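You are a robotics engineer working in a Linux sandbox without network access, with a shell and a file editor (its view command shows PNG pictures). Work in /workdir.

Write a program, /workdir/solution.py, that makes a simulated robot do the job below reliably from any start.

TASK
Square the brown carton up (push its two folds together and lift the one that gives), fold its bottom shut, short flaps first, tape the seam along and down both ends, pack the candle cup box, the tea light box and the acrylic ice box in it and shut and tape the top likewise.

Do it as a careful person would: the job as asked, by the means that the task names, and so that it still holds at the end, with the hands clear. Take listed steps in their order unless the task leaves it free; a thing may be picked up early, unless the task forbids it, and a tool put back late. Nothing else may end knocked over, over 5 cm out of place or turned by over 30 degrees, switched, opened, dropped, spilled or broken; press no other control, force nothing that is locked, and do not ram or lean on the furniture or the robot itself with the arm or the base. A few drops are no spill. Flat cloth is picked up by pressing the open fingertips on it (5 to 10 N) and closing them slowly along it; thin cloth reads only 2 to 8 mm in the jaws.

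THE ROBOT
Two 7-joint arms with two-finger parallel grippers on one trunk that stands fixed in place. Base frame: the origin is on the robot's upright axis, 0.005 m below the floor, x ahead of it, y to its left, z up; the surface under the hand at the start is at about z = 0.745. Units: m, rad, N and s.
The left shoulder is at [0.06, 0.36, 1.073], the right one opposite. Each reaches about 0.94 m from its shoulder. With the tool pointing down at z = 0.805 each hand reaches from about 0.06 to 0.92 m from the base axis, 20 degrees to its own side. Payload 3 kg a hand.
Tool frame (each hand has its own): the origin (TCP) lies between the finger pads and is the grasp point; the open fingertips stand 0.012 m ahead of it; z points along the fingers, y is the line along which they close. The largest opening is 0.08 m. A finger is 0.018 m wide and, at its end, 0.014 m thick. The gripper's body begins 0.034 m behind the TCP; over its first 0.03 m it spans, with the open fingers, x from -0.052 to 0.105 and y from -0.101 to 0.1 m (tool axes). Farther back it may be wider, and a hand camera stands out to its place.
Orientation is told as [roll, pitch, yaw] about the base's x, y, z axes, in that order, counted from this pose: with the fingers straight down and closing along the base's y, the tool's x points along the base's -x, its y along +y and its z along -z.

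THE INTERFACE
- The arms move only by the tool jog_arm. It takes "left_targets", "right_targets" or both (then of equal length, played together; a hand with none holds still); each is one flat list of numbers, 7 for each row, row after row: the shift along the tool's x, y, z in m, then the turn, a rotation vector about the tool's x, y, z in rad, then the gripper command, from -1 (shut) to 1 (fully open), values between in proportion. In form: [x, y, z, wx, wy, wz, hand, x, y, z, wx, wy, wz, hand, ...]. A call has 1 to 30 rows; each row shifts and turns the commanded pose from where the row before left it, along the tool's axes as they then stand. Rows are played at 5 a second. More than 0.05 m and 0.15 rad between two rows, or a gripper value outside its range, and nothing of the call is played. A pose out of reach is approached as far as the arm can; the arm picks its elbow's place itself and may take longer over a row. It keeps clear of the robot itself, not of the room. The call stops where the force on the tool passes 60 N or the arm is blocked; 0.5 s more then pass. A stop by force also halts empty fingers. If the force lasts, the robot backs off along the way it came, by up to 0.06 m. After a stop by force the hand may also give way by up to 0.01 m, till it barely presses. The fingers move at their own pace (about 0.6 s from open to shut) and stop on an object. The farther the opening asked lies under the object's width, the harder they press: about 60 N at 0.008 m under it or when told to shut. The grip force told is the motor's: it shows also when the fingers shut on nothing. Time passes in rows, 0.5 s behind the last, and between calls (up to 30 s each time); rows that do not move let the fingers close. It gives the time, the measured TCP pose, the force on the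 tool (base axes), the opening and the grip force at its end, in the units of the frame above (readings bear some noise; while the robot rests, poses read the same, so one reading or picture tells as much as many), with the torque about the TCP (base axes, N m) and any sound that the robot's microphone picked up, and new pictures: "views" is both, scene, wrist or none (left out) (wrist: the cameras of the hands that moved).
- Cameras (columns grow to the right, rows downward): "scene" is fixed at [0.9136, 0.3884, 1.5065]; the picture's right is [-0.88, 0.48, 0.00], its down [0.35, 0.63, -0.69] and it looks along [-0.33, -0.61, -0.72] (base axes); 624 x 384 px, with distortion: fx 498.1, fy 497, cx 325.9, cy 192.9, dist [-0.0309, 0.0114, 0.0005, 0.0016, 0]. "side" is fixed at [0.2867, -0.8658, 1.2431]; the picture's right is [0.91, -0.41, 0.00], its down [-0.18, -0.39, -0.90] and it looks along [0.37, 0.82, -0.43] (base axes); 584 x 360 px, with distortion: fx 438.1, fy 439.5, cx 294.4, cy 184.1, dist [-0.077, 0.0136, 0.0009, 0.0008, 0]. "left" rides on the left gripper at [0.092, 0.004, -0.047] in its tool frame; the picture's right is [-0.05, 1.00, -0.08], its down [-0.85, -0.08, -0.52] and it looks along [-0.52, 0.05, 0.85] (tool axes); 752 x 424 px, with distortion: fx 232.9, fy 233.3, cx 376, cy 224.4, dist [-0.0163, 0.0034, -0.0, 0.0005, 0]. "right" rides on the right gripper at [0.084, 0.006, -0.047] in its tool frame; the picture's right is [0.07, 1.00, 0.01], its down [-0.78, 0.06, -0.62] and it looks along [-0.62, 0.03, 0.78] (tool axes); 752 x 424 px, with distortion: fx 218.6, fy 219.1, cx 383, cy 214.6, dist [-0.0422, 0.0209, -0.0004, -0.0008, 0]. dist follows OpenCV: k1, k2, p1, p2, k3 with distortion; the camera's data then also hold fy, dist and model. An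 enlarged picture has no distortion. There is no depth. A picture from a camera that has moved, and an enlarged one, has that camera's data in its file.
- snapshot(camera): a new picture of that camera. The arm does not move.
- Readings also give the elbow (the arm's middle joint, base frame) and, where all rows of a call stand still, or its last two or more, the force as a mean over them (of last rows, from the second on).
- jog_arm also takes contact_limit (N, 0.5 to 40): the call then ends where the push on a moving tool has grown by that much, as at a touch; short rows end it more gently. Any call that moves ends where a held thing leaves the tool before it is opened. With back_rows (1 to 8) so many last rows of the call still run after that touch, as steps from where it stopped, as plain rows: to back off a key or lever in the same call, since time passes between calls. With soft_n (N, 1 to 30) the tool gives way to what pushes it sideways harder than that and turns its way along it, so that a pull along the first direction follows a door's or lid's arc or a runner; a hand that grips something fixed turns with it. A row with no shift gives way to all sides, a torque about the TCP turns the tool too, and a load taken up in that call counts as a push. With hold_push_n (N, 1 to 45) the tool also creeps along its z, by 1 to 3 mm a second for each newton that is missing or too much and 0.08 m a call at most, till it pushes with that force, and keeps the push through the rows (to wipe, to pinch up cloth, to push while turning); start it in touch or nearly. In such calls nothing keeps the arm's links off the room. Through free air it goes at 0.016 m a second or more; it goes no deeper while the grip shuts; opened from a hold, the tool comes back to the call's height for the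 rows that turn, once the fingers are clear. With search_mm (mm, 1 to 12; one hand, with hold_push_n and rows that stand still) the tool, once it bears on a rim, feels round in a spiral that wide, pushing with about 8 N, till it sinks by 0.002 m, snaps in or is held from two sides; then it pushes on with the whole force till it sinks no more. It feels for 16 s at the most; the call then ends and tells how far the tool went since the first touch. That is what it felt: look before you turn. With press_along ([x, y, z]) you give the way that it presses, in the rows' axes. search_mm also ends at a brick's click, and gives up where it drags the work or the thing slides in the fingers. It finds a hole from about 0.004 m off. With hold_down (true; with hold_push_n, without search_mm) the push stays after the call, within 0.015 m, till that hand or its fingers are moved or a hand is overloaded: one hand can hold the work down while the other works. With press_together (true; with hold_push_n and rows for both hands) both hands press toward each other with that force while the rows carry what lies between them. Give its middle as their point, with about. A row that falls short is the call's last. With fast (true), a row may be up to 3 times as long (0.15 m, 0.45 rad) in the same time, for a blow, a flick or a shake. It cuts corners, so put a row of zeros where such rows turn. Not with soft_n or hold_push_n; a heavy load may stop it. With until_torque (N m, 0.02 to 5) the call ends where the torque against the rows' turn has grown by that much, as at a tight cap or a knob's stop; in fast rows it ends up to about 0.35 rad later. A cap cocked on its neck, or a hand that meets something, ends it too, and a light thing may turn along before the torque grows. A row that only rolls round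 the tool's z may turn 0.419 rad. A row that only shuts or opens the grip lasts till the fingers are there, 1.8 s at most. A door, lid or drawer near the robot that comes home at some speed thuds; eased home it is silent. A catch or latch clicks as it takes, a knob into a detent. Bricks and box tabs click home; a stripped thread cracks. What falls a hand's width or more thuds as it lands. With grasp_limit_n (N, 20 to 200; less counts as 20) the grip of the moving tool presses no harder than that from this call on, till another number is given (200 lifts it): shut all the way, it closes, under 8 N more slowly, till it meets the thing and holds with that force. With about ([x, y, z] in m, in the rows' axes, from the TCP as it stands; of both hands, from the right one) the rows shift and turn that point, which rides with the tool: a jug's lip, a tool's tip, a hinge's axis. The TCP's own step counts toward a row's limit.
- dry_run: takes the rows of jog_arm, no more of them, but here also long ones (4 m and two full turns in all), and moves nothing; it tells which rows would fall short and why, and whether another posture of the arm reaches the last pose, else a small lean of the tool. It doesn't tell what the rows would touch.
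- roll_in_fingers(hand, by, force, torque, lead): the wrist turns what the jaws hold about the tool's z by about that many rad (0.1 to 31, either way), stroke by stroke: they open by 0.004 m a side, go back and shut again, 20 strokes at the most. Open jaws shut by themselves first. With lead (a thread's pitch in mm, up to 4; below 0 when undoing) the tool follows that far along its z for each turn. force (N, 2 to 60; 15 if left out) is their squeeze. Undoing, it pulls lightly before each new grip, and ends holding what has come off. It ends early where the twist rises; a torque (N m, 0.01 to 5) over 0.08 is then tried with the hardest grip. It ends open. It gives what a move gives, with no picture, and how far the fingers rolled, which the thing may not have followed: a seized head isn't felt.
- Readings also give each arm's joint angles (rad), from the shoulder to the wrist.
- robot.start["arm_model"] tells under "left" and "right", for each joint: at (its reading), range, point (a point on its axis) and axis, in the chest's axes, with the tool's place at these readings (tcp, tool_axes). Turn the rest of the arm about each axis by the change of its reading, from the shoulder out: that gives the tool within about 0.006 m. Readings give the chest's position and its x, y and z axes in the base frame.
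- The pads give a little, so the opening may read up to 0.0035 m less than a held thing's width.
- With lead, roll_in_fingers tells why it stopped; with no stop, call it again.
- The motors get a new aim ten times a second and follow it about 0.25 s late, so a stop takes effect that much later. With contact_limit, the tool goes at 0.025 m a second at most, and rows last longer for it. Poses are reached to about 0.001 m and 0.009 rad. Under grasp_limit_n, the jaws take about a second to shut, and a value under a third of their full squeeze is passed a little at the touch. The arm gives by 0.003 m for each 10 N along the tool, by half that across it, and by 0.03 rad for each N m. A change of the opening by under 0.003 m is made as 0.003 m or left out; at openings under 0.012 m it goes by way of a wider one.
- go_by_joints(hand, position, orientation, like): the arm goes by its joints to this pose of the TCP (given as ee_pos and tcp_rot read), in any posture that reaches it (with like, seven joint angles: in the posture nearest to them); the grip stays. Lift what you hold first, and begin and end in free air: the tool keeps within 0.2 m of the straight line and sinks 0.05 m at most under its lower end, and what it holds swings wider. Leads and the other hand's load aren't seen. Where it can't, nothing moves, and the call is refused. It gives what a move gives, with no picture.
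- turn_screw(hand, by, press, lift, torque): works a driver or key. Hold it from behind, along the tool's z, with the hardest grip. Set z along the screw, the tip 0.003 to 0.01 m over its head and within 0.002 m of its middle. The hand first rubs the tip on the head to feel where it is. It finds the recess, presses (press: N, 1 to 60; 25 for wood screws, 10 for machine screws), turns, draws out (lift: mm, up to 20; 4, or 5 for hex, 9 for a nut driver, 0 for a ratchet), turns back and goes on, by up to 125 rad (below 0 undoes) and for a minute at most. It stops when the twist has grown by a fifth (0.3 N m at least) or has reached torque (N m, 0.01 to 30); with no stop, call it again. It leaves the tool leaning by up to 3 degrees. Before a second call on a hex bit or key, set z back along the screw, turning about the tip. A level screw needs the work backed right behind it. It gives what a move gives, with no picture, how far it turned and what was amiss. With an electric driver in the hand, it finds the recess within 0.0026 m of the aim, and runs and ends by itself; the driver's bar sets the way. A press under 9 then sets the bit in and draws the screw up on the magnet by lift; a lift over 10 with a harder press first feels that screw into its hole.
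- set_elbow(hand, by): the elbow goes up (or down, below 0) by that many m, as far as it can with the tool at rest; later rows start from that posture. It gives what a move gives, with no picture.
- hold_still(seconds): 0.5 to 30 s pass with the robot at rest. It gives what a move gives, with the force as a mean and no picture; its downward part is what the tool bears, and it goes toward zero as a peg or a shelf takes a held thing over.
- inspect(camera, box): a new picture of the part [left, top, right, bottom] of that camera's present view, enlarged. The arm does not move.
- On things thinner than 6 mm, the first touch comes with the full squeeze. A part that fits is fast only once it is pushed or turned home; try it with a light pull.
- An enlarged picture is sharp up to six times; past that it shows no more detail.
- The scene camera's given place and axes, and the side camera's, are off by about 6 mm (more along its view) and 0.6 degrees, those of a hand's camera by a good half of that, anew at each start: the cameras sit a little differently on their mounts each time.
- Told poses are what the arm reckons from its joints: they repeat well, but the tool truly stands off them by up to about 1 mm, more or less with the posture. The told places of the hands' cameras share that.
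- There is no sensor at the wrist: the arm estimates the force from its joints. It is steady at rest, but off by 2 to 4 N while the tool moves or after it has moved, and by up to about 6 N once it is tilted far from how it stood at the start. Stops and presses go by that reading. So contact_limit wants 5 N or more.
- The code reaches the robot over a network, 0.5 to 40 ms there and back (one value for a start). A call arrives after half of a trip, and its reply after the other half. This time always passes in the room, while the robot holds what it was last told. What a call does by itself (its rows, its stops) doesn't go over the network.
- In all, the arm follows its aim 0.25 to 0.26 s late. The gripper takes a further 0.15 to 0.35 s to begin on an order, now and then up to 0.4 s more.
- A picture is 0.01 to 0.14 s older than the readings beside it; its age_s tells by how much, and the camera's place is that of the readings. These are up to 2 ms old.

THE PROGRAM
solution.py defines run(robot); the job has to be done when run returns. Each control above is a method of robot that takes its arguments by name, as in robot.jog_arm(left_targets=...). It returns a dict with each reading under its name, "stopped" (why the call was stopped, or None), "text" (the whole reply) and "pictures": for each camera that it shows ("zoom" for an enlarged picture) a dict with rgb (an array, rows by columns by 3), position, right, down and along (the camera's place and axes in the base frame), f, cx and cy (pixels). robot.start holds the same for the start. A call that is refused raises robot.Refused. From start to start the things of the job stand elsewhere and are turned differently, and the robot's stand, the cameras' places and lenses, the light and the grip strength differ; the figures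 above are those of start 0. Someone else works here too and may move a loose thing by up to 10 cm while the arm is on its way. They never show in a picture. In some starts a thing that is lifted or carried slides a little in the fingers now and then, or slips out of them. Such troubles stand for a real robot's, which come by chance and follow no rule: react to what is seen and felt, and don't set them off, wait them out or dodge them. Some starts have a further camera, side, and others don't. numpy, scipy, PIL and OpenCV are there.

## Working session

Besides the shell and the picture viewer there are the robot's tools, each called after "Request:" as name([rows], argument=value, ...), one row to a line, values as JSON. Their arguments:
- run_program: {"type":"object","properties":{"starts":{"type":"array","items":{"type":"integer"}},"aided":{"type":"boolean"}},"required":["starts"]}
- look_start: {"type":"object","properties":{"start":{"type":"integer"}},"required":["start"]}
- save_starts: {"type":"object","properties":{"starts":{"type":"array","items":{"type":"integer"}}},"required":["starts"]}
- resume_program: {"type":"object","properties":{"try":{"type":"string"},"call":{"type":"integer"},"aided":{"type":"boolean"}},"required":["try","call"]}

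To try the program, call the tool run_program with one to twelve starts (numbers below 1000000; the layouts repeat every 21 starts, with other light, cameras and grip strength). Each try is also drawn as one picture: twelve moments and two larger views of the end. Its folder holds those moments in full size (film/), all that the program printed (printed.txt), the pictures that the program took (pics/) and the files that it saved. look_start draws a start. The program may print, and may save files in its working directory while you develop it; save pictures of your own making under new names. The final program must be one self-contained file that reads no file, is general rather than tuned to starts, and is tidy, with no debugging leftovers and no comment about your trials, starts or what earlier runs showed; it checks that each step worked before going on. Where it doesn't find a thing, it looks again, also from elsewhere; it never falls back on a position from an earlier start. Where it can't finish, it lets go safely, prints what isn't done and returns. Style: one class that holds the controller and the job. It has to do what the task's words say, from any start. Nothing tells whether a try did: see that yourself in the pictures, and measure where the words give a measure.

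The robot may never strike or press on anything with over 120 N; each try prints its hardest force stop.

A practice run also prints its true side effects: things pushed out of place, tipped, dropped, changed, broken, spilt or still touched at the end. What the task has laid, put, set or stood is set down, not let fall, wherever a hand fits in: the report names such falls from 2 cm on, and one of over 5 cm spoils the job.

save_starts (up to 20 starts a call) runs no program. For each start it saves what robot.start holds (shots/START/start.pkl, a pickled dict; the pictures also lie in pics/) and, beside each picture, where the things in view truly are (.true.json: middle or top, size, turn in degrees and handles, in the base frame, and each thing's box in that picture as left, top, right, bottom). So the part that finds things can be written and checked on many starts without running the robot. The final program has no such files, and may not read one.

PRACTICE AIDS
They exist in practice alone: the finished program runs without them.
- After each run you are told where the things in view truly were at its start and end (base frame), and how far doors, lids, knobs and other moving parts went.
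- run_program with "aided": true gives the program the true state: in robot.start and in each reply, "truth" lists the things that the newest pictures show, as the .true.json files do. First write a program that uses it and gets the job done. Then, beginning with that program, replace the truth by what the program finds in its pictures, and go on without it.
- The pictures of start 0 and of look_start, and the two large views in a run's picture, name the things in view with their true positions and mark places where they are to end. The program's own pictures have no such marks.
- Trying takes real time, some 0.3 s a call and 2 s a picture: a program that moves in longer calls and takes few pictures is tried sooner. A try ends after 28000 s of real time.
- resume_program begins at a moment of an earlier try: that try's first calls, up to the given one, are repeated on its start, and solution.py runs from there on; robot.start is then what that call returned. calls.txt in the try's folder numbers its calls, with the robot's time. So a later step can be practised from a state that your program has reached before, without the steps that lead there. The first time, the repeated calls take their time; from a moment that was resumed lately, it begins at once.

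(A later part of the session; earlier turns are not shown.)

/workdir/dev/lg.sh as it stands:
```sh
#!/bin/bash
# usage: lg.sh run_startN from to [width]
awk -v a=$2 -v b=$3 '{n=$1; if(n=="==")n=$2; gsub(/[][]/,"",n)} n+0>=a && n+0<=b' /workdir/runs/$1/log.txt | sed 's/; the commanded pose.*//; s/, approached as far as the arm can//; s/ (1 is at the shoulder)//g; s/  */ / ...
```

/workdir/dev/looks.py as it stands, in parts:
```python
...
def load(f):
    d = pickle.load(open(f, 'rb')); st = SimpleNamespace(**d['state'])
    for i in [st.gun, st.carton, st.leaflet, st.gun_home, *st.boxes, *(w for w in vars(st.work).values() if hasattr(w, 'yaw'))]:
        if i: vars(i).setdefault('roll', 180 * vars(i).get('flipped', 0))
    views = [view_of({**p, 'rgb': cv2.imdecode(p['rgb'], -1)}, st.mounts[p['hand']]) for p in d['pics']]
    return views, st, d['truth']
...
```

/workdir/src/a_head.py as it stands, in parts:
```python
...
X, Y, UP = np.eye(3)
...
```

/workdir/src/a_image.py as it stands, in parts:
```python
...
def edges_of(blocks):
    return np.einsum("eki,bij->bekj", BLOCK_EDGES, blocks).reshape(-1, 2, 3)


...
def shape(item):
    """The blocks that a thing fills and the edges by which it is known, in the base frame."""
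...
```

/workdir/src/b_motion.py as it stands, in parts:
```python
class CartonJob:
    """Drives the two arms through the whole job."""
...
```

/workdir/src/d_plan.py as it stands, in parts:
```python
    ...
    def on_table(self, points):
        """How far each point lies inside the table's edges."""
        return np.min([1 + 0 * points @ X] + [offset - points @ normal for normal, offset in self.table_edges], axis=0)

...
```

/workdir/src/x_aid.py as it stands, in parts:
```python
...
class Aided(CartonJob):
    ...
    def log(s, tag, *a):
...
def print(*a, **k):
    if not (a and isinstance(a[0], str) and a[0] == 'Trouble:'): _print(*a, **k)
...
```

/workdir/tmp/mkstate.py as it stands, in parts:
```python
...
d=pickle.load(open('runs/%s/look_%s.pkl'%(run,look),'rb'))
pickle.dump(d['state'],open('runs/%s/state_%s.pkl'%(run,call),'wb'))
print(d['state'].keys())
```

View /workdir/tmp/a.png

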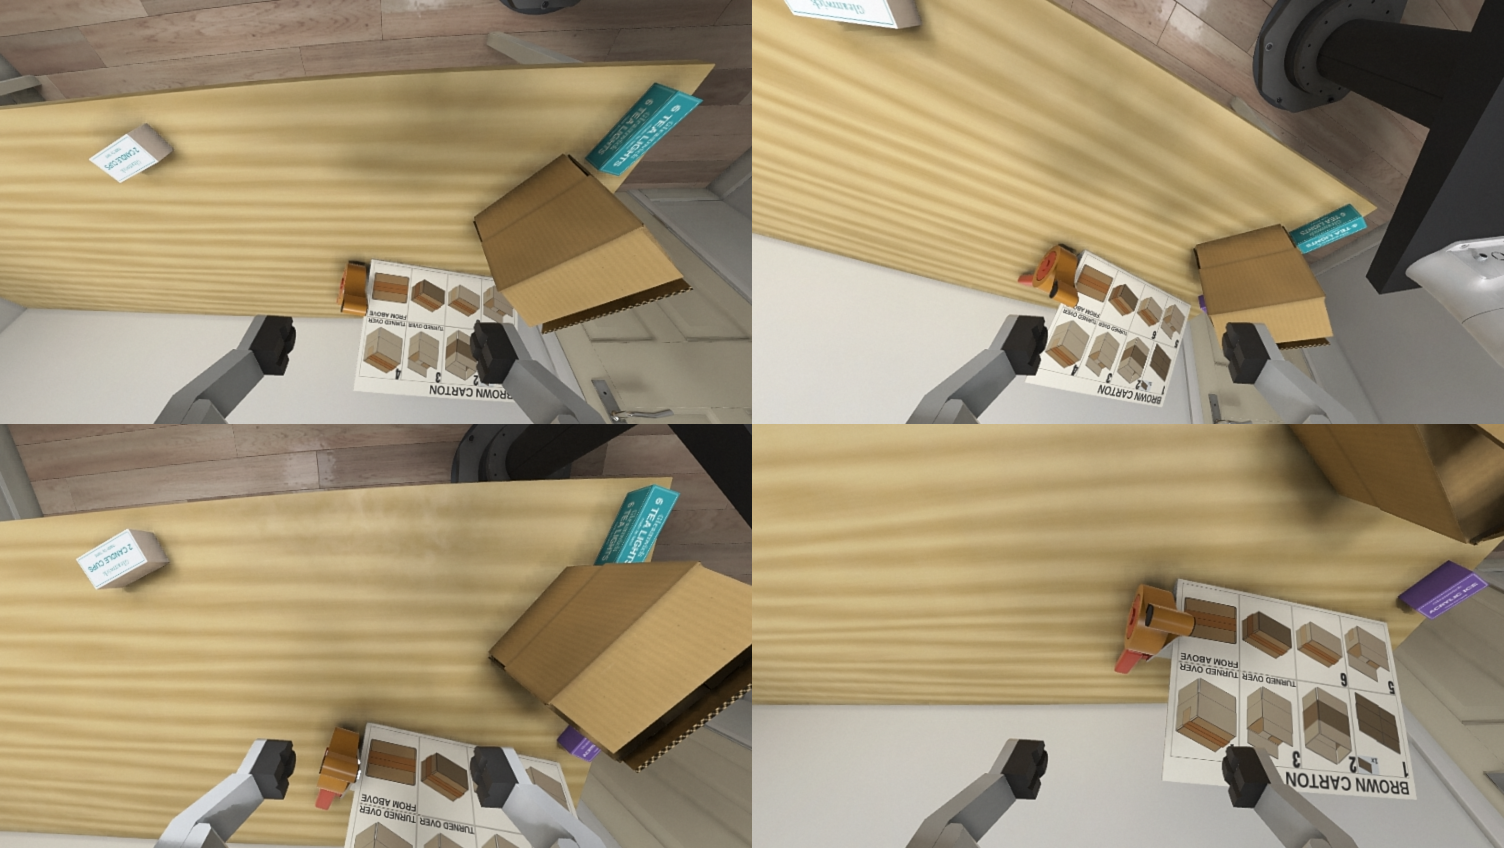

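View /workdir/runs/136_start171/film.png

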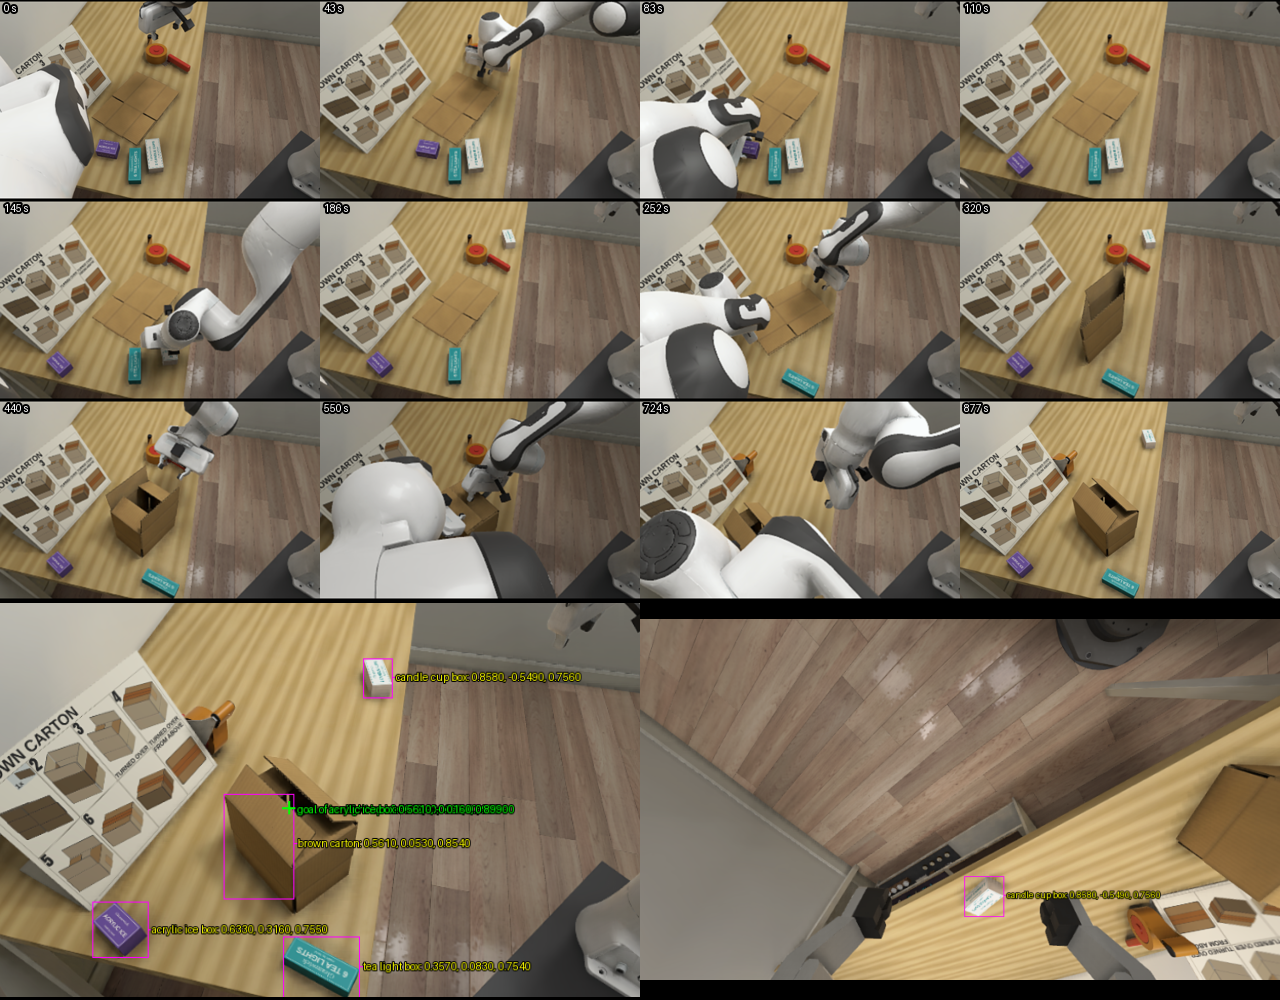

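```bash
cd /workdir && for d in runs/1[0-3]*; do if grep -q "TROUBLE.*left the tool\|TROUBLE.*not in the fingers" $d/log.txt 2>/dev/null; then echo "$d | $(grep -h 'TROUBLE.*left the tool\|TROUBLE.*not in the fingers' $d/log.txt | head -1 | sed 's/:[0-9]*//g; s/TROUBLE require < //; s/the held thing.*//' | cut -c1-110) | $(tail -1 $d/printed.txt | cut -c1-50)"; fi; done
```

```text
runs/101_start65 | follow < move < shift < take < bring < clear_away < make_room < make_room_to_open stopped in row 4 (left hand) | The carton is packed, shut and taped.
runs/101_start67 | follow < travel < set_down < bring < clear_away < make_room < make_room_to_open stopped in row 4 (left hand)  | The carton is packed, shut and taped.
runs/101_start72 | follow < travel < set_down < bring < clear_away < make_room < make_room_to_open stopped in row 7 (right hand)  | The carton is packed, shut and taped.
runs/101_start76 | follow < travel < set_down < bring < clear_away < make_room < make_room_to_open stopped in row 1 (right hand)  | Stopped (the candle cup box is not in the fingers)
runs/101_start78 | follow < close_on < take < bring < clear_away < set_in < pack stopped in row 6 (left hand)  | The carton is packed, shut and taped.
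runs/110_start100 | follow < set_jaws < close_on < take < set_in < pack stopped in row 4 (right hand)  | Stopped (stopped in row 10 (right hand): the held 
runs/110_start102 | check_load < look_at_load < straighten_gun < tape the tape gun is not in the fingers | Stopped (the tape gun is not to be seen). Not done
runs/110_start76 | follow < trap_short_flaps stopped in row 6 (left hand)  | 
runs/110_start90 | follow < set_jaws < close_on < take < bring < clear_away < make_room < make_room_to_open stopped in row 4 (rig | The carton is packed, shut and taped.
runs/118_start117 | follow < move < shift < take < bring < clear_away < make_room < make_room_to_open stopped in row 4 (right hand | Stopped (no retry). Not done: finding the things a
runs/131_start154 | shut_on_flaps < trap_short_flaps a flap is not in the fingers | The carton is packed, shut and taped.
runs/131_start158 | home < swing_gun < lay_strip < tape stopped in row 4 (right hand)  | The carton is packed, shut and taped.
runs/131_start159 | follow < travel < look_from < approach < set_in < pack stopped in row 4 (left hand)  | The carton is packed, shut and taped.
runs/131_start161 | home < swing_gun < lay_strip < tape stopped in row 15 (right hand)  | The carton is packed, shut and taped.
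runs/131_start164 | home < swing_gun < lay_strip < tape stopped in row 4 (right hand)  | Stopped (the tape gun is not to be seen). Not done
runs/136_start167 | follow < move < shift < take < bring < clear_away < make_room < make_room_to_open stopped in row 4 (right hand | The carton is packed, shut and taped.
runs/136_start168 | follow < travel < set_down < lay_strip < tape stopped in row 10 (right hand)  | The carton is packed, shut and taped.
runs/136_start171 | follow < swing_gun < lay_strip < tape stopped in row 21 (right hand)  | Stopped (a pose was out of reach). Not done: tapin
runs/136_start175 | home < swing_gun < lay_strip < tape stopped in row 4 (right hand)  | The carton is packed, shut and taped.
```

```bash
cd /workdir && cat src/a_image.py | sed -n 1,260p
```

```text
# ---------------------------------------------------------------------- shapes
# A block is four rows: its middle and its three half edges. A line is its two ends.
BLOCK_EDGES = np.array([[np.r_[1, np.roll([end, a, b], axis)] for end in (-1, 1)]
                        for a in (-1, 1) for b in (-1, 1) for axis in range(3)])


def thing(name, middle, yaw=0.0, **more):
    return SimpleNamespace(name=name, middle=np.array(middle, float), yaw=yaw, pitch=0.0, roll=0,
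                           frame=np.eye(3), **more)


def laid(box, floor):
    """The ways in which a box may lie at its place on a floor of that height."""
    long, wide, high = BOXES[box.name]
    return [changed(box, size=size, middle=np.r_[box.middle[:2], floor + size[2] / 2])
            for size in ((long, wide, high), (long, high, wide))]


def changed(item, **changes):
    return SimpleNamespace(**{**vars(item), **changes})


def near(item, goal, distance, degrees):
    return np.linalg.norm(item.middle - goal.middle) < distance and abs(item.yaw - goal.yaw) < degrees


def carton_blocks(carton):
    """Walls and flaps. A lying carton is placed by its lowest wall, a standing one by its middle."""
    across, tube = (UP, Y) if carton.lying else (Y, UP)
    short = X * cos(carton.angle) + across * sin(carton.angle)
    end = X * sin(carton.angle) - across * cos(carton.angle)
    middle = short * WIDTH / 2 * carton.lying
    walls = [(X * LENGTH / 2, end, short * WIDTH / 2, SHORT_HINGE),
             (short * WIDTH / 2, across, X * LENGTH / 2, LONG_HINGE)]
    walls += [(-place, -out, along, hinge) for place, out, along, hinge in walls]
    blocks = []
    for (place, out, along, hinge), upper_fold in zip(walls, carton.folds):
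        blocks.append([middle + place + out * BOARD / 2, along, tube * hinge, out * BOARD / 2])
        for way, fold in ((tube, upper_fold), (-tube, carton.lower_fold)):
            flap = (way * cos(fold) - out * sin(fold)) * FLAP / 2
            board = (out * cos(fold) + way * sin(fold)) * BOARD / 2
            blocks.append([middle + place + way * hinge + flap + board, along - unit(along) * 0.003, flap, board])
    return blocks


def ring(middle, radius):
    return [[middle + heading(angle) * radius, middle + heading(angle + 15) * radius] for angle in range(0, 360, 15)]


def edges_of(blocks):
    return np.einsum("eki,bij->bekj", BLOCK_EDGES, blocks).reshape(-1, 2, 3)


def axes_of(item):
    return item.frame @ Rotation.from_euler("ZYX", [item.yaw, item.pitch, item.roll], degrees=True).as_matrix()


def shape(item):
    """The blocks that a thing fills and the edges by which it is known, in the base frame."""
    if item.name == "tape gun":
        blocks = [[X * -0.0515 - UP * 0.001, X * 0.063, Y * 0.0105, UP * 0.0155],
                  [ROLL_TOP - UP * 0.026, X * 0.05, Y * 0.05, UP * 0.025],
                  [X * 0.155 - Y * 0.03, X * 0.035, Y * 0.025, UP * 0.025]]
        lines = [*edges_of(blocks[:1]), *ring(ROLL_TOP, 0.054), *ring(ROLL_TOP, 0.037)]
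        if item.roll:
            lines += [line for line in ring(ROLL_TOP * [1, 1, -1], 0.054) if np.min(line @ Y) > 0.038]
            lines += zip(PLATE, np.roll(PLATE, 1, axis=0))
    elif item.name == "leaflet":
        foot, half, rise = Y * -0.096 + UP * 0.004, X * 0.21, Y * 0.144 + UP * 0.258
        blocks = [[foot + rise / 2 + Y * 0.1, half, rise / 2, Y * 0.1]]
        lines = [[foot - half, foot + half], [foot - half, foot - half + rise], [foot + half, foot + half + rise]]
    else:
        blocks = carton_blocks(item) if item.name == "carton" else [[0 * X, *np.diag(item.size) / 2]]
        lines = edges_of(blocks)
        if item.name == "carton" and min(item.folds) >= 90:
            lid = [UP * (TO_SHUT_FACE - BOARD / 2), X * (LENGTH / 2 - 0.003), Y * (WIDTH / 2), UP * BOARD / 2]
            lines = edges_of([lid, *blocks[::3], *blocks[2::3]])
    spin = axes_of(item).T
    return np.array(blocks) @ spin + np.outer([1, 0, 0, 0], item.middle), np.array(lines) @ spin + item.middle


def bulk(item):
    """The blocks to keep out of. For the carton, one spans each pair of opposite walls with their flaps."""
    blocks, axes = shape(item)[0], axes_of(item)
    if item.name != "carton":
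        return blocks
    pairs = [edges_of(blocks[np.arange(12) // 3 % 2 == long]).reshape(-1, 3) @ axes for long in (0, 1)]
    return [np.r_[[corners.min(axis=0) + corners.max(axis=0)], np.diag(np.ptp(corners, axis=0))] / 2 @ axes.T
            for corners in pairs]


def blocks_of(items):
    return [block for item in items if item for block in bulk(item)]


def outline(item):
    """Points along the edges of a thing's blocks."""
    lines = edges_of(shape(item)[0])
    return np.concatenate([along_lines(lines, *sampling(lines, 0.029)), lines[::3].reshape(-1, 3)])


def between(item, goal):
    """A thing at steps along its straight way to a goal."""
    count = int(np.linalg.norm(goal.middle - item.middle) / 0.03 + abs(goal.yaw - item.yaw) / 10) + 2
    return [changed(item, middle=middle, yaw=yaw)
            for middle, yaw in zip(np.linspace(item.middle, goal.middle, count),
                                   np.linspace(item.yaw, goal.yaw, count))]


def clearance(points, blocks):
    """How far the nearest of the points stays from the blocks, below 0 inside one.
    Takes many sets of points at once."""
    least = np.ones(points.shape[:-2])
    for middle, *halves in blocks:
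        inverse = np.linalg.inv(halves)
        beyond = (abs((points - middle) @ inverse) - 1) / length(inverse.T)
        least = np.minimum(least, beyond.max(axis=-1).min(axis=-1, initial=1.0))
    return least


def sampling(lines, spacing):
    """Spreads points over lines: for each its line and its share of the way along that."""
    counts = np.round(np.linalg.norm(lines[:, 1] - lines[:, 0], axis=1) / spacing + 0.1).astype(int)
    return np.repeat(np.arange(len(lines)), counts), np.concatenate([(np.arange(n) + 0.5) / max(n, 1) for n in counts])


def along_lines(lines, which, share):
    return lines[which, 0] + (lines[which, 1] - lines[which, 0]) * share[:, None]


def in_sight(points, eye, blocks):
    seen = np.ones(len(points), bool)
    for middle, *halves in blocks:
        inverse = np.linalg.inv(halves * (1 - 0.0003 / np.linalg.norm(halves, axis=1))[:, None])
        start, way = (points - middle) @ inverse, (eye - points) @ inverse + 1e-9
        low, high = (-1 - start) / way, (1 - start) / way
        seen &= np.minimum(low, high).max(axis=1).clip(0) >= np.maximum(low, high).min(axis=1)
    return seen


# ---------------------------------------------------------------------- pictures

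def view_of(picture, mount):
    """A picture made ready for measuring. `mount.error` corrects the place and the axes of its camera."""
    lab = cv2.GaussianBlur(cv2.cvtColor(np.float32(picture["rgb"]) / 255, cv2.COLOR_RGB2Lab), (0, 0), 0.7)
    colour = lab * np.float32([1, 1.5, 1.5])
    edges = edge_field(colour)
    return SimpleNamespace(picture=picture, mount=mount, colour=colour,
                           edges=np.float32(np.dstack([edges.real, edges.imag])),
                           tint=lab[..., 1:] / (lab[..., :1] + 16))


def project(view, points):
    """The pixels at which points show; far outside the picture for those behind the camera."""
    picture, error = view.picture, view.mount.error
    axes = np.column_stack([picture["right"], picture["down"], picture["along"]])
    local = (points - picture["position"] - axes @ error[:3]) @ (axes @ Rotation.from_rotvec(error[3:]).as_matrix())
    depth = np.maximum(local[..., 2], 1e-6)
    x, y = (local[..., 0] / depth).clip(-2.5, 2.5), (local[..., 1] / depth).clip(-1.6, 1.6)
    k1, k2, p1, p2 = picture.get("dist", np.zeros(5))[:4]
    square = x * x + y * y
    scale = np.maximum(1 + square * (k1 + square * k2), 0.75) + 2 * (p1 * y + p2 * x)
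    return np.stack([picture["cx"] + picture["f"] * (x * scale + p2 * square),
                     picture["cy"] + picture.get("fy", picture["f"]) * (y * scale + p1 * square)], axis=-1)


def shows(view, pixels):
    return ((pixels > 3) & (pixels < np.array(view.tint.shape[1::-1]) - 4)).all(axis=-1)


def sample(image, pixels):
    return cv2.remap(image, np.float32(pixels), None, cv2.INTER_LINEAR, borderMode=cv2.BORDER_REPLICATE)


def edge_field(image):
    """Edges as complex numbers: the square of the gradient, summed over the colours."""
    gradient = cv2.Sobel(image, -1, 1, 0, scale=1 / 8) + 1j * cv2.Sobel(image, -1, 0, 1, scale=1 / 8)
    return (gradient ** 2).sum(axis=-1)


def level_grid(middle, cells, cell=CELL):
    steps = np.arange(-cells, cells + 1) * cell
    return middle + steps[None, :, None] * X + steps[:, None, None] * Y


def level_maps(views, grid, tint=None, contrast=2.5):
    """What the views agree on in a level plane: its edges, and where it has the given tint."""
    edges, paint, count = 0, np.zeros(grid.shape[:2]), 0.5
    for view in views:
        pixels = project(view, grid)
        shown, field = shows(view, pixels), edge_field(sample(view.colour, pixels))
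        edges, count = edges + shown * field / (abs(field) + contrast ** 2), count + shown
        if tint is not None:
            off = np.linalg.norm(sample(view.tint, pixels) - tint, axis=-1) / (0.15 + 0.15 * np.hypot(*tint))
            paint += shown * np.exp(-off ** 2)
    return edges / count, cv2.blur(paint / count, (3, 3))


def tinted(views, box):
    """The share of a box's top that shows its colour."""
    grid = box.middle + (level_grid(UP, 20, 0.045) * box.size / 2) @ axes_of(box).T
    return np.mean(level_maps(views, grid, TINTS[box.name])[1] > 0.15)


def candidates(views, item, within, yaws):
    """Yields (score, middle, yaw): a thing's own place, then where within that distance its level edges and its
    colour show best."""
    blocks, lines = shape(item)
    lines = lines[abs(unit(lines[:, 1] - lines[:, 0]) @ UP) < 0.1 - sin(item.pitch)]
    which, share = sampling(lines, CELL)
    points = along_lines(lines, which, share)
    seen = in_sight(points, item.middle + UP * 0.3, blocks)
    offsets, outward = points[seen] - item.middle, np.cross(UP, (lines[:, 1] - lines[:, 0])[which[seen]])
    outward /= np.copysign(np.linalg.norm(outward, axis=1), (outward * offsets).sum(axis=1))[:, None]
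    reach, rim = int(within / CELL), int(np.linalg.norm(offsets[:, :2], axis=1).max() / CELL) + 6
    scores = np.zeros((len(yaws), 2 * reach + 1, 2 * reach + 1), np.float32)
    layers = np.round((offsets[:, 2] - offsets[:, 2].max()) / 0.009)
    for part in (layers == layer for layer in np.unique(layers) if np.mean(layers == layer) > 0.05):
        grid = level_grid(item.middle + UP * offsets[part, 2].mean(), reach + rim)
        edges, paint = level_maps(views, grid, TINTS.get(item.name))
        maps = cv2.GaussianBlur(np.float32(np.dstack([edges.real, edges.imag, paint])), (0, 0), 0.8)
        for score, yaw in zip(scores, yaws):
            places, outs = (vectors[part] @ turn(UP, yaw - item.yaw).T for vectors in (offsets, outward))
            doubled = (outs[:, 0] + 1j * outs[:, 1]) ** 2
            pattern = np.zeros((2 * rim + 1, 2 * rim + 1, 3), np.float32)
            for channel, aside, weight in ((0, 0, doubled.real), (1, 0, doubled.imag), (2, -0.01, 1), (2, 0.012, -0.8)):
                cells = np.round((places + outs * aside) / CELL).astype(int) + rim
                np.add.at(pattern, (cells[:, 1], cells[:, 0], channel), weight)
            score += cv2.matchTemplate(maps, pattern, cv2.TM_CCORR) / len(offsets)
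    grid = level_grid(item.middle, reach)
    yield float(scores[abs(yaws - item.yaw).argmin(), reach, reach]), item.middle, item.yaw
    while scores.max() > 0:
        best = np.unravel_index(scores.argmax(), scores.shape)
        yield float(scores[best]), grid[best[1:]], float(yaws[best[0]])
        scores[:, np.linalg.norm(grid - grid[best[1:]], axis=-1) < rim * CELL / 2] = 0


def edge_profiles(view, pixels, normals, span):
    """For each pixel, how clearly an edge crosses its normal at every half pixel within the span."""
    field = sample(view.edges, pixels[:, None] + normals[:, None] * np.arange(-span, span + 0.1, 0.5)[:, None])
    doubled = np.column_stack([normals[:, 0] ** 2 - normals[:, 1] ** 2, 2 * normals[:, 0] * normals[:, 1]])
    strength = np.float32((field * doubled[:, None]).sum(axis=-1).clip(0))
    return strength / (cv2.dilate(strength, np.ones((1, 9))) + 1.5 ** 2)


def normals_of(pixels, ahead):
    return unit((ahead - pixels)[:, ::-1] * [1, -1] + 1e-12)


def line_support(views, lines, blocks):
    """The share of the lines, as far as they are in sight, that lies on the pictures' edges."""
    which, share = sampling(lines, 0.006)
    points, found = along_lines(lines, which, share), [np.zeros(15)]
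    for view in views:
        pixels = project(view, points)
        normals = normals_of(pixels, project(view, along_lines(lines, which, share + 0.01)))
        seen = shows(view, pixels) & in_sight(points, view.picture["position"], blocks)
        found.append(edge_profiles(view, pixels, normals, 4)[seen, 6:11].max(axis=1))
    return np.concatenate(found).mean()
```

```bash
cd /workdir && cat src/x_aid.py dev/retry.py dev/t_flip.py dev/mk.sh; sed -n 1,60p dev/p1.py
```

```text
import pickle, os, sys, traceback, zlib, base64
np.set_printoptions(precision=4, suppress=True, linewidth=200)


class Counter:
    def __init__(s, robot, base):
        s.robot, s.n, s.start, s.Refused, s.truth = robot, base, robot.start, robot.Refused, {}
        s.take(robot.start)
    def take(s, o):
        t = o.get('truth') or []
        t = {x['name']: x for x in (t.get('things', []) if isinstance(t, dict) else t)}
        if o.get('pictures') or 'last' not in s.__dict__: s.last = t; s.truth.update(t)
        return o
    def __getattr__(s, k):
        def call(**kw):
            o = s.take(getattr(s.robot, k)(**kw))
            s.n += 1
            if s.n > 1300: raise KeyError('call cap')
            if k == 'jog_arm':
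                odd = [l[:160] for l in o['text'].split('\n') if not l.startswith(('time', 'left_', 'right_', 'chest', 'left joints allow', 'right joints allow', 'stops so far'))]
                odd = [l[:28] if 'as much as was asked' in l else l for l in odd if 'icture' not in l]
                if odd: say('  [%d]' % s.n, odd, *[np.round(o[h + '_joint angles'], 1) for h in HANDS if 'reach' in o['text'] and h + ' hand out' in o['text']])
            return o
        return call


def panel_centres(th, fl):
    w = np.array([np.cos(th), 0, np.sin(th)]); S, T, N = np.eye(3); m = np.array([np.sin(th), 0, -np.cos(th)])
    o = N * 0.00175; W = {'front': (o, N, 0.0503), 'back': (o + w * WIDTH, -N, 0.0503), 'left': (o - S * LENGTH / 2 + w * WIDTH / 2, m, 0.046), 'right': (o + S * LENGTH / 2 + w * WIDTH / 2, -m, 0.046)}
    out = {}
    for k, (c, i, h) in W.items():
        out['brown carton' if k == 'front' else 'brown carton %s wall' % k] = c - i * 0.00175
        for e, sg in (('top', 1), ('bottom', -1)):
            n = 'brown carton %s %s flap' % (k, e); a = np.radians(fl.get(n, 0))
            out[n] = c + T * sg * (h + 0.0342 * np.cos(a)) + i * (0.0342 * np.sin(a) - 0.00175)
    return out


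class Aided(CartonJob):
    snaps, close_up = True, False
    def true_state(s, cams=('scene', 'side')):
        r = s.robot
        if cams: r.truth = {k: v for k, v in r.truth.items() if 'carton' not in k}
        for c in cams:
            try: r.snapshot(camera=c)
            except r.Refused: pass
        t = r.truth if cams else r.last; fl = {k: v['now'] for k, v in t.items() if 'flap' in k}
        th = [t[k]['now'] for k in ('brown carton left wall', 'brown carton right wall') if k in t] + [180 - t[k]['now'] for k in ('brown carton back wall',) if k in t]
        th = np.radians((th + [88.88])[0]); M = panel_centres(th, fl); K = [k for k in M if k in t]
        if len(K) < 3: return None
        A = np.array([M[k] for k in K]); B = np.array([t[k]['centre'] for k in K])
        R = Rotation.align_vectors(B - B.mean(0), A - A.mean(0))[0].as_matrix(); o = B.mean(0) - R @ A.mean(0)
        mid = o + R @ (np.array([np.cos(th), 0, np.sin(th)]) * WIDTH / 2 + [0, 0, 0.00175])
        return SimpleNamespace(middle=mid, R=R, origin=o + R[:, 2] * 0.00175, angle=np.degrees(th), flaps=fl, yaw=bearing(R[:, 0]))
    def told(s, c):
        return '' if c is None else 'th %.1f %s mid %s yaw %.1f T %s' % (c.angle, ' '.join('%s%s=%.0f' % (k.split()[2][0], k.split()[3][0], v) for k, v in sorted(c.flaps.items(), key=lambda a: a[0].split()[3] + a[0]) if abs(v) > 2), np.round(c.middle, 3), c.yaw, np.round(c.R[:, 1], 3))
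    def off(s, i):
        if i.name == 'carton':
            c = s.true_state(())
            if c is None: return 'at %s %.1f ang %.1f' % (np.round(i.middle, 3), i.yaw, i.angle)
            return 'off %s yaw %.1f ang %.1f' % (np.round((i.middle - (c.origin if i.lying else c.middle)) * 1000), wrap(i.yaw - c.yaw, 180), i.angle)
        t = s.robot.last.get('red tape gun' if i.name == 'tape gun' else i.name)
        if not t: return 'at %s %.1f' % (np.round(i.middle, 3), i.yaw)
        m = np.array(t['centre']) - (i.name == 'tape gun') * (heading(t['yaw']) * 0.037 + heading(t['yaw'] + 90) * 0.0168)
        return 'off %s yaw %.1f' % (np.round((i.middle - m) * 1000), wrap(bearing(axes_of(i)[:, 0]) - t['yaw'], 180))
    def log(s, tag, *a):
        if tag == 'approach': txt = '%s %s | there %s | gain %.2f support %.2f' % (a[0].name, s.off(a[0]), s.off(a[1]), a[3], a[4])
        elif tag == 'found': txt = '%s %s support %.2f' % (a[0].name, s.off(a[0]), a[1])
        elif tag == 'load': txt = '%s %s pitch %.1f shift %s support %.2f gap %.4f %.0f N' % (a[0].name, s.off(a[0]), a[0].pitch, np.round(1000 * (s.pose(s.load.hand)[1].T @ (a[0].middle - s.pose(s.load.hand)[0]) - s.load.offset), 1), a[1], s.gap(s.load.hand), s.reading[s.load.hand + '_finger_force'])
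        elif tag == 'carton': txt = '%s folds %s || %s' % (s.off(s.carton), np.round(s.carton.folds), s.told(s.true_state(())))
        elif tag == 'taped': txt = str(np.round(a[0], 2))
        elif tag == 'closed': txt = str(np.round(a, 1))
        elif tag == 'work': txt = '%s %s %s' % (s.work.place, s.work.yaws, np.round(a, 2))
        elif tag == 'roll': txt = '%s %s R%s L%s' % (np.round(s.roller, 4), s.roller_place(), s.force('right'), s.force('left')) + (' gap %.1f %s' % (s.gap('right') * 1000, s.told(s.true_state())) if s.close_up else '')
        else: txt = '%s L%s R%s | %s' % (' '.join(str(np.round(x, 4)) for x in a), s.force('left'), s.force('right'), s.told(s.true_state()) if s.snaps else '')
        say('%d %s: %s' % (s.robot.n, tag, txt), *['twist %s %.2f' % (h, s.twist(h)) for h in HANDS if s.twist(h) > 0.6 and tag in ('found', 'approach', 'trouble')])
    def look(s, hands=HANDS):
        views = CartonJob.look(s, hands)
        pics = [{**v.picture, 'hand': h, 'rgb': cv2.imencode('.png', v.picture['rgb'])[1]} for v, h in zip(views, hands)]
        if s.work: pickle.dump(dict(pics=pics, truth=s.robot.last, state=s.state()), open('look_%d.pkl' % s.robot.n, 'wb'))
        return views
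    def state(s):
        return {k: v for k, v in s.__dict__.items() if k not in ('robot', 'reading', 'skip', 'until')}
    done, skip, until = 0, 0, 99
    def insist(s, step, *a):
        if s.skip: s.skip -= 1; return
        if s.done >= s.until: raise RuntimeError('until')
        CartonJob.insist(s, step, *a); s.done += 1
        pickle.dump(s.state(), open('state_%d.pkl' % s.robot.n, 'wb'))
        say('== %d step %d %s t=%.0f' % (s.robot.n, s.done, step.__name__, s.reading['time']))
    def recover(s):
        say('TROUBLE ' + ' < '.join('%s:%d' % (f.name, f.lineno) for f in traceback.extract_tb(sys.exc_info()[2])[:0:-1]), sys.exc_info()[1])
        if not s.robot.retry: raise RuntimeError('no retry')
        CartonJob.recover(s)


def say(*a):
    with open('log.txt', 'a') as f: print(*a, file=f)


def begin(robot, retry=False):
    j = Aided(Counter(robot, BASE)); j.robot.retry = retry; j.snaps = bool(robot.start.get('truth')) or BASE > 0
    if STATE: j.__dict__.update(pickle.loads(zlib.decompress(base64.b64decode(STATE)))); j.skip = j.done
    for i in [j.gun, j.carton, j.leaflet, j.gun_home, *j.boxes, *(vars(j.work).values() if j.work else [])]:
        if hasattr(i, 'yaw'): vars(i).setdefault('roll', 0)
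    return j
def zoom(s, cam, P, rad):
    pic = s.robot.snapshot(camera=cam)['pictures'][cam]; d = P - pic['position']; z = d @ pic['along']
    u, v, r = pic['cx'] + pic['f'] * (d @ pic['right']) / z, pic['cy'] + pic['f'] * (d @ pic['down']) / z, rad / z * pic['f']
    H, W = pic['rgb'].shape[:2]
    s.robot.inspect(camera=cam, box=[int(max(0, u - r * W / H)), int(max(0, v - r)), int(min(W, u + r * W / H)), int(min(H, v + r))])
_print = print
def print(*a, **k):
    if not (a and isinstance(a[0], str) and a[0] == 'Trouble:'): _print(*a, **k)
def guarded(job):
    try: job.run()
    except Exception as e: say('CRASH', traceback.format_exc()); print('CRASH', repr(e))

def run(robot):
    guarded(begin(robot, True))

def run(robot):
    s = begin(robot)
    log = Aided.log
    def more(s, tag, *a):
        log(s, tag, *a)
        if tag == 'handed':
            for cam in ('scene', 'side'):
                try: zoom(s, cam, s.pose('right')[0] + UP * 0.05, 0.2)
                except s.robot.Refused: pass
            say(s.robot.truth.get('red tape gun'), s.pose('right')[0], s.pose('left')[0])
    Aided.log = more
    try:
        s.survey(); s.plan_work(); s.work.gun_way = NOWHERE; s.work.whole_room = NOWHERE
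        s.find(s.gun)
        s.turn_gun_over()
        s.gun.roll = 0; s.slipped = s.gun; s.gun.yaw += 130; s.gun.middle = s.gun.middle + [0.05, 0.06, 0]
        s.put_gun_back(); s.home(*HANDS)
    except Exception: say(traceback.format_exc())
#!/bin/bash
# usage: mk.sh test.py [run call]
cd /workdir; cat src/[a-w]_*.py src/x_aid.py "$1" > solution.py
if [ -n "$2" ]; then python3 -c "
import sys,zlib,base64,glob
f=glob.glob('runs/$2/**/state_$3.pkl',recursive=True)[0]
print('BASE=$3;STATE=%r'%base64.b64encode(zlib.compress(open(f,'rb').read())))" >> solution.py; else echo "BASE=0;STATE=None" >> solution.py; fi
python3 -m py_compile solution.py
import sys,pickle,time,glob
exec(''.join(open(f).read() for f in sorted(glob.glob('src/[a-w]_*.py'))))
np.set_printoptions(precision=2,suppress=True,linewidth=200)
S=pickle.load(open('data/scenes.pkl','rb'))
def table_frame(k):
    tb,I,E=S[k]; n=min(E,key=lambda e:e[0]@heading(I[5].yaw+90)); th=bearing(-n[0])-90; R=turn(UP,-th)
    return th,R,np.array([-[o for m,o in E if (R@m)[0]<-0.9][0],-n[1],0])
def far(I): return length((I[4].middle+axes_of(I[4])@ROLL_TOP-shoulder('right'))[:2])
def synth(k):
    rng=np.random.default_rng(k); most=max(far(s[1]) for s in S[:21]) if isinstance(S,list) else max(far(S[i][1]) for i in range(21))
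    while True:
        r,a,g,l=rng.integers(0,21,4); tb,_,E=pickle.loads(pickle.dumps(S[r])); th,R,o=table_frame(r); I=[]
        for n,src in enumerate((a,a,a,a,g,l)):
            i=pickle.loads(pickle.dumps(S[src][1][n])); t2,R2,o2=table_frame(src)
            i.middle=R.T@(R2@i.middle-o2+o)+UP*(tb-S[src][0]); i.yaw=wrap(i.yaw-t2+th); i.size=BOXES.get(i.name); I.append(i)
        if far(I)<=most and all(clearance(outline(I[n]),blocks_of(I[:n]))>0.012 and all(clearance(outline(x),blocks_of([I[n]]))>0.012 for x in I[:n]) for n in (4,5)): return tb,I,E
class Fake(CartonJob):
    def __init__(s,k):
        s.table,I,s.table_edges=synth(k) if k>=1000 else pickle.loads(pickle.dumps(S[k%21])); s.boxes=I[:3]; s.carton,s.gun,s.leaflet=I[3:]; s.txt=''; [setattr(b,'size',BOXES[b.name]) for b in s.boxes]; s.table_edges.append(short_of_wall(s.leaflet,s.table_edges)); s.moves=[]; s.gone=[]
        if 20<k<1000:
            rng=np.random.default_rng(k); P=np.array([b.middle for b in s.boxes])
            while True:
                for b,p in zip(s.boxes,rng.permutation(P)): b.middle=np.r_[p[:2]+rng.uniform(-0.05,0.05,2),s.table+b.size[2]/2]; b.yaw=rng.uniform(0,180)
                if all(clearance(outline(b),blocks_of(s.others(b)))>0.018 and s.on_table(outline(b)).min()>0.03 for b in s.boxes): break
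    def find(s,i): pass
    make_way=approach=withdraw=lambda s,*a,**k: None
    def tow(s,h,p,i,st): s.how='%s%.0f'%('boss' if p[2]==1 else 'tow',np.degrees(np.arccos(-p[1][2,2])))
    def drag(s,h,p,i,st): s.how='drag'+('%.0f'%(1000*length((p[0]+p[1]@[0,-0.025,0.012]-i.middle-axes_of(i)@ROLL_TOP))) if i.name=='tape gun' else '')
    def log(s,tag,*a):
        if tag=='slid' and a[0]<0: s.how+=' !%.0f'%(1000*a[0])
    def slide(s,i,g,t='(slide)'):
        if t: g0=g; g=changed(i); CartonJob.slide(s,g,g0); t='(%s %.0fcm)'%(s.how,100*length(g.middle-i.middle))
        s.txt+=' %s%s%s'%(i.name[:3],t,'(%.2f %.2f %.0f)'%(*g.middle[:2],g.yaw) if 1<len(sys.argv)<7 else ''); s.moves.append((changed(i),g)); i.middle,i.yaw=g.middle,g.yaw
    def take(s,i,gs,*a): s.slide(i,gs[0],'')
    squared=False; slipped=None
    def bring_carton(s,p):
        if length((p-s.carton.middle)[:2])>0.012: s.slide(s.carton,changed(s.carton,middle=np.r_[p[:2],s.carton.middle[2]]),'')
    def set_down(s,g): pass
    def make_room(s,b): s.__dict__.setdefault('busy',b); CartonJob.make_room(s,b)
def one(k):
    j=Fake(k); t=time.time(); flat0=changed(j.carton); j.gun_home=changed(j.gun)
    try:
        j.make_room_to_open(); j.lay_out(); j.txt+=' |'; j.carton=changed(j.work.flat,angle=35.); j.fetch_gun(); j.squared=True; j.carton=j.standing(j.work.place,j.work.yaws[True],False,50.); j.txt+=' |'; j.make_room_to_tape(); j.clear_away(j.gun,j.work.whole_room); j.restore_carton(); j.txt+='' if j.free_grips(j.gun) else ' NOGUN'; j.work.room_ahead=np.zeros((0,3)); j.carton=j.standing(j.work.place,j.work.yaws[False],True,-55.); j.txt+=' |'; [(j.clear_away(b,np.zeros((0,3)),[12*('ice' not in b.name)]),j.boxes.pop(0),j.gone.append(b)) for b in j.boxes[:]]; j.carton=j.standing(j.work.place,j.work.yaws[True],True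,90.); j.txt+=' |'; j.put_gun_back()
    except RuntimeError as e: j.txt+=' !!%s'%e
    print(k,j.work.place[:2],list(j.work.yaws.values()),j.txt,'%.0fs'%(time.time()-t),flush=True)
    im=np.full((300,370,3),255,np.uint8); px=lambda P:(int((0.7-P[1])/0.004),int((1.3-P[0])/0.004))
    for n,o in j.table_edges: cv2.line(im,px(n*o+np.cross(UP,n)*2),px(n*o-np.cross(UP,n)*2),(255,0,0))
    def dr(i,c):
        for a,b in edges_of(shape(i)[0]): cv2.line(im,px(a),px(b),c)
    dr(flat0,(210,210,210))
    for a,b in j.moves: dr(a,(210,210,210)); cv2.line(im,px(a.middle),px(b.middle),(0,0,255))
    if hasattr(j.work,'flat'): dr(j.work.flat,(0,160,255))
    for i in j.others(flat0)+j.gone+[j.carton]: dr(i,(0,100,0))
    for p in j.work.whole_room[j.work.whole_room[:,2]<j.table+0.07]: cv2.circle(im,px(p),0,(255,0,255))
    for p in getattr(j,"busy",np.zeros((0,3))):
        if p[2]<j.table+0.08: cv2.circle(im,px(p),0,(255,200,0))
    cv2.putText(im,str(k),(4,16),0,0.6,(0,0,255),2); return im
if __name__=='__main__':
    from multiprocessing import Pool
    ims=Pool(2).map(one,[int(a) for a in sys.argv[1:]] or range(21),1)
```

```bash
cd /workdir && dev/lg.sh 136_start165 165 215 200 | head -60; sed -n 185,200p runs/136_start171/calls.txt | cut -c1-150
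```

```text
169 found: carton at [0.462 0.083 0.854] -170.1 ang 90.1 support 0.46
169 carton: at [0.463 0.083 0.854] -170.0 ang 90.0 folds [85. 53. 85. 53.] || 
== 169 step 10 fold_last_flap t=525
== 169 step 11 make_room_to_tape t=525
172 found: tape gun at [ 0.435 -0.491 0.764] 27.5 support 0.84
175 approach: tape gun at [ 0.435 -0.491 0.764] 27.5 | there at [ 0.436 -0.49 0.764] 27.4 | gain 0.00 support 0.62
182 load: tape gun at [0.664 0.119 1.139] 0.0 pitch -0.2 shift [-4.6 -0. -0.1] support 0.69 gap 0.0220 61 N
184 approach: carton at [0.463 0.083 0.854] -170.0 ang 90.0 | there at [0.462 0.084 0.854] -169.9 ang 90.3 | gain 0.00 support 0.57 twist left 0.78
187 holding: L[ 0.3 1.7 20.1] R[-0.9 1.5 -3.9] | 
188 roll: [ 0.14 0.005 10. ] [0.143 0.0017] R[-0.2 1.9 -4.8] L[ 0.4 1.6 19.9]
190 roll: [ 0.112 0.005 10. ] [0.1118 0.0052] R[ 0.6 3.4 -3.6] L[ 0.4 1.6 20.1]
 [191] ['heard: rip']
191 roll: [ 0.1025 0.005 10. ] [0.1087 0.0038] R[ 4.4 2.6 -3.7] L[-1.9 1.7 20.7]
192 roll: [ 0.0994 0.005 10. ] [0.1088 0.004 ] R[ 6.4 3.9 -3.4] L[-3.4 1.5 21.1]
 [193] ['heard: rip']
193 roll: [ 0.0995 0.024 10. ] [0.1086 0.0226] R[ 5.9 2.4 -4.2] L[-3.9 1.4 21.4]
 [194] ['heard: rip']
194 roll: [ 0.0993 0.042 10. ] [0.108 0.0405] R[ 6.4 3.7 -5.1] L[-4.7 1.5 21.7]
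195 roll: [ 0.087 0.064 10. ] [0.0863 0.0644] R[ 0.7 2.6 -4.6] L[-0.5 1. 19.7]
196 roll: [ 0.087 0.0612 10. ] [0.0862 0.0617] R[-0.7 3.2 -3.7] L[-0.8 1. 20.1]
197 roll: [ 0.087 0.0585 10. ] [0.0864 0.0589] R[ 0.2 1.8 -3.5] L[-0.8 0.9 20. ]
 [198] ['heard: rip']
198 roll: [ 0.087 0.0557 10. ] [0.0846 0.0583] R[0.4 2.4 3. ] L[-0.4 0.8 19.7]
 [199] ['heard: rip']
199 roll: [ 0.08 0.0551 10. ] [0.0769 0.0581] R[1.4 3. 4.1] L[-0.4 0.6 19.7]
 [200] ['heard: rip']
200 roll: [ 0.055 0.055 10. ] [0.0527 0.0578] R[0.5 2.9 6.2] L[-0.4 1. 19.7]
 [201] ['heard: rip']
201 roll: [ 0.025 0.0547 10. ] [0.0224 0.0582] R[1. 1.9 4.8] L[-0.5 0.8 19.6]
 [202] ['heard: rip']
202 roll: [-0.005 0.0551 10. ] [-0.0076 0.0581] R[0.4 2.1 5.2] L[-0.7 1. 19.8]
 [205] ['heard: rip']
205 roll: [-0.025 0.056 -5. ] [-0.025 0.058] R[0.2 2.6 5.1] L[ 1. 1.3 -1.7]
 [206] ['heard: rip']
206 roll: [ -0.045 0.0557 -18. ] [-0.0436 0.0585] R[-0.3 0.8 8.1] L[ 0.1 1.2 -2.8]
 [207] ['heard: rip']
207 roll: [ -0.065 0.0552 -32. ] [-0.0604 0.0591] R[-0.2 2.8 4.7] L[ 0.3 1.1 -3.2]
 [208] ['heard: rip, rip']
208 roll: [ -0.085 0.0543 -45. ] [-0.0806 0.0601] R[0.1 2.6 3.8] L[ 0.1 1. -3.1]
212 holding: L[-6.7 2.6 16. ] R[-0.8 2.1 4.1] | 
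214 roll: [ -0.111 0.034 -65. ] [-0.1121 0.0335] R[-2.1 1.8 -2.4] L[-3.9 1.1 15.5]
215 roll: [ -0.1072 0.034 -65. ] [-0.1089 0.0339] R[-0.9 1.8 -3.2] L[-3.7 1.1 15.4]
185 571.6 s jog_arm
186 573.9 s jog_arm
187 575.1 s jog_arm
188 576.9 s jog_arm
189 580.0 s jog_arm
190 581.2 s jog_arm
191 584.1 s jog_arm
192 586.8 s jog_arm
193 588.1 s jog_arm
194 592.2 s jog_arm
195 596.9 s jog_arm
196 598.7 s jog_arm
197 599.6 s jog_arm
198 604.7 s jog_arm
199 607.8 s jog_arm
200 609.0 s jog_arm
```

```bash
cd /workdir && cat dev/looks.py && cat > dev/guns.py <<'E'
import sys,pickle,glob,os
exec(''.join(open(f).read() for f in sorted(glob.glob('src/[a-w]_*.py'))))
np.set_printoptions(precision=2,suppress=True,linewidth=200)
out={}
for d in sorted(glob.glob('runs/131_*')+glob.glob('runs/136_*')+glob.glob('runs/118_*')):
    n=int(d.split('start')[1])%21
    L=open(d+'/log.txt').read().split('\n')
    c=[l.split()[1] for l in L if 'step 13' in l]
    if not c: continue
    st=pickle.load(open('%s/state_%s.pkl'%(d,c[0]),'rb'))
    for i in [st['gun'],st['carton'],st['leaflet'],*st['boxes']]: vars(i).setdefault('roll',0)
    out[n]=st
pickle.dump(out,open('data/guns.pkl','wb'))
ims=[]
for k in sorted(out):
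    j=CartonJob.__new__(CartonJob); j.__dict__.update(out[k])
    im=np.full((300,330,3),255,np.uint8); px=lambda P:(int((0.5-P[1])/0.004),int((1.3-P[0])/0.004))
    for n,o in j.table_edges: cv2.line(im,px(n*o+np.cross(UP,n)*2),px(n*o-np.cross(UP,n)*2),(255,0,0))
    for i in [j.gun,j.carton,j.leaflet,*j.boxes]:
        for a,b in edges_of(shape(i)[0]): cv2.line(im,px(a),px(b),(0,100,0))
    for p in ([0.45,-0.6],[0.6,-0.3]): cv2.line(im,px(p),px([p[0]+0.18,p[1]]),(0,0,255),2)
    cv2.putText(im,str(k),(4,16),0,0.6,(0,0,255),2); cv2.rectangle(im,(0,0),(329,299),0); ims.append(im)
    print(k,j.gun.middle[:2],'%.0f'%j.gun.yaw,j.work.place[:2],j.work.yaws[True],'home in %.2f aside in %.2f'%(j.on_table(np.array([0.5,-0.58,0])),j.on_table(np.array([0.65,-0.3,0]))))
while len(ims)%5: ims.append(ims[0]*0)
cv2.imwrite('tmp/a.png',np.vstack([np.hstack(ims[i:i+5]) for i in range(0,len(ims),5)]))
E
python3 dev/guns.py
```

```text
import glob, pickle, sys, re
src = ''.join(open(f).read() for f in sorted(glob.glob('/workdir/src/[a-x]_*.py')))
exec(compile(src, 'all', 'exec'))
def load(f):
    d = pickle.load(open(f, 'rb')); st = SimpleNamespace(**d['state'])
    for i in [st.gun, st.carton, st.leaflet, st.gun_home, *st.boxes, *(w for w in vars(st.work).values() if hasattr(w, 'yaw'))]:
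        if i: vars(i).setdefault('roll', 180 * vars(i).get('flipped', 0))
    views = [view_of({**p, 'rgb': cv2.imdecode(p['rgb'], -1)}, st.mounts[p['hand']]) for p in d['pics']]
    return views, st, d['truth']
def tagged(pattern, tag):
    for log in sorted(glob.glob('/workdir/runs/%s/log.txt' % pattern)):
        for l in open(log):
            m = re.match(r'(\d+) %s' % tag, l)
            if m:
                f = log.replace('log.txt', 'look_%s.pkl' % m.group(1))
                if os.path.exists(f): yield f, l
def true_folds(c, truth):
    out = np.full(4, np.nan)
    for k, v in truth.items():
        if 'flap' in k and v['centre'][2] > c.middle[2]:
            w = k.split()[2]; wall = truth.get('brown carton' if w == 'front' else 'brown carton %s wall' % w) or v
            d = np.array(wall['centre']) - c.middle
            a, b = np.linalg.solve(np.array([heading(c.yaw), heading(c.yaw + c.angle)])[:, :2].T, d[:2])
            out[(1 if b > 0 else 3) if w in ('front', 'back') else (0 if a > 0 else 2)] = v['now']
    return out
0 [ 0.77 -0.54] 82 [ 0.56 -0.02] 0 home in 0.07 aside in 0.26
1 [ 0.82 -0.54] 10 [ 0.58 -0.03] 0 home in -0.16 aside in 0.11
2 [ 0.79 -0.45] 28 [ 0.61 -0.02] 0 home in -0.23 aside in 0.05
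3 [ 0.8  -0.36] 7 [ 0.56 -0.02] 0 home in -0.22 aside in 0.07
4 [ 0.8  -0.46] 46 [ 0.56 -0.02] 0 home in -0.22 aside in 0.07
5 [ 0.8  -0.35] 88 [0.56 0.02] 5 home in -0.28 aside in 0.02
6 [ 0.82 -0.46] 85 [ 0.56 -0.02] 0 home in -0.13 aside in 0.15
7 [ 0.77 -0.58] 60 [ 0.62 -0.13] 0 home in -0.16 aside in 0.11
8 [ 0.82 -0.4 ] 91 [0.53 0.  ] 0 home in -0.27 aside in 0.03
10 [ 0.75 -0.06] 65 [0.5  0.16] 10 home in -0.49 aside in -0.17
11 [ 0.77 -0.47] 5 [ 0.56 -0.02] 0 home in -0.20 aside in 0.08
12 [ 0.78 -0.53] 68 [ 0.59 -0.03] 0 home in -0.13 aside in 0.15
13 [ 0.36 -0.56] 58 [ 0.61 -0.02] 0 home in 0.26 aside in 0.29
14 [ 0.47 -0.61] -9 [0.48 0.06] 10 home in 0.23 aside in 0.25
15 [ 0.77 -0.53] 5 [ 0.59 -0.06] 0 home in -0.15 aside in 0.14
16 [ 0.65 -0.43] -42 [0.61 0.02] 0 home in 0.11 aside in 0.24
17 [ 0.48 -0.54] 54 [0.56 0.02] 0 home in 0.30 aside in 0.24
18 [ 0.43 -0.49] 27 [0.46 0.08] 10 home in 0.24 aside in 0.24
19 [ 0.44 -0.5 ] -56 [0.51 0.03] 5 home in 0.26 aside in 0.28
20 [ 0.81 -0.44] -18 [ 0.58 -0.03] 0 home in -0.14 aside in 0.14
```

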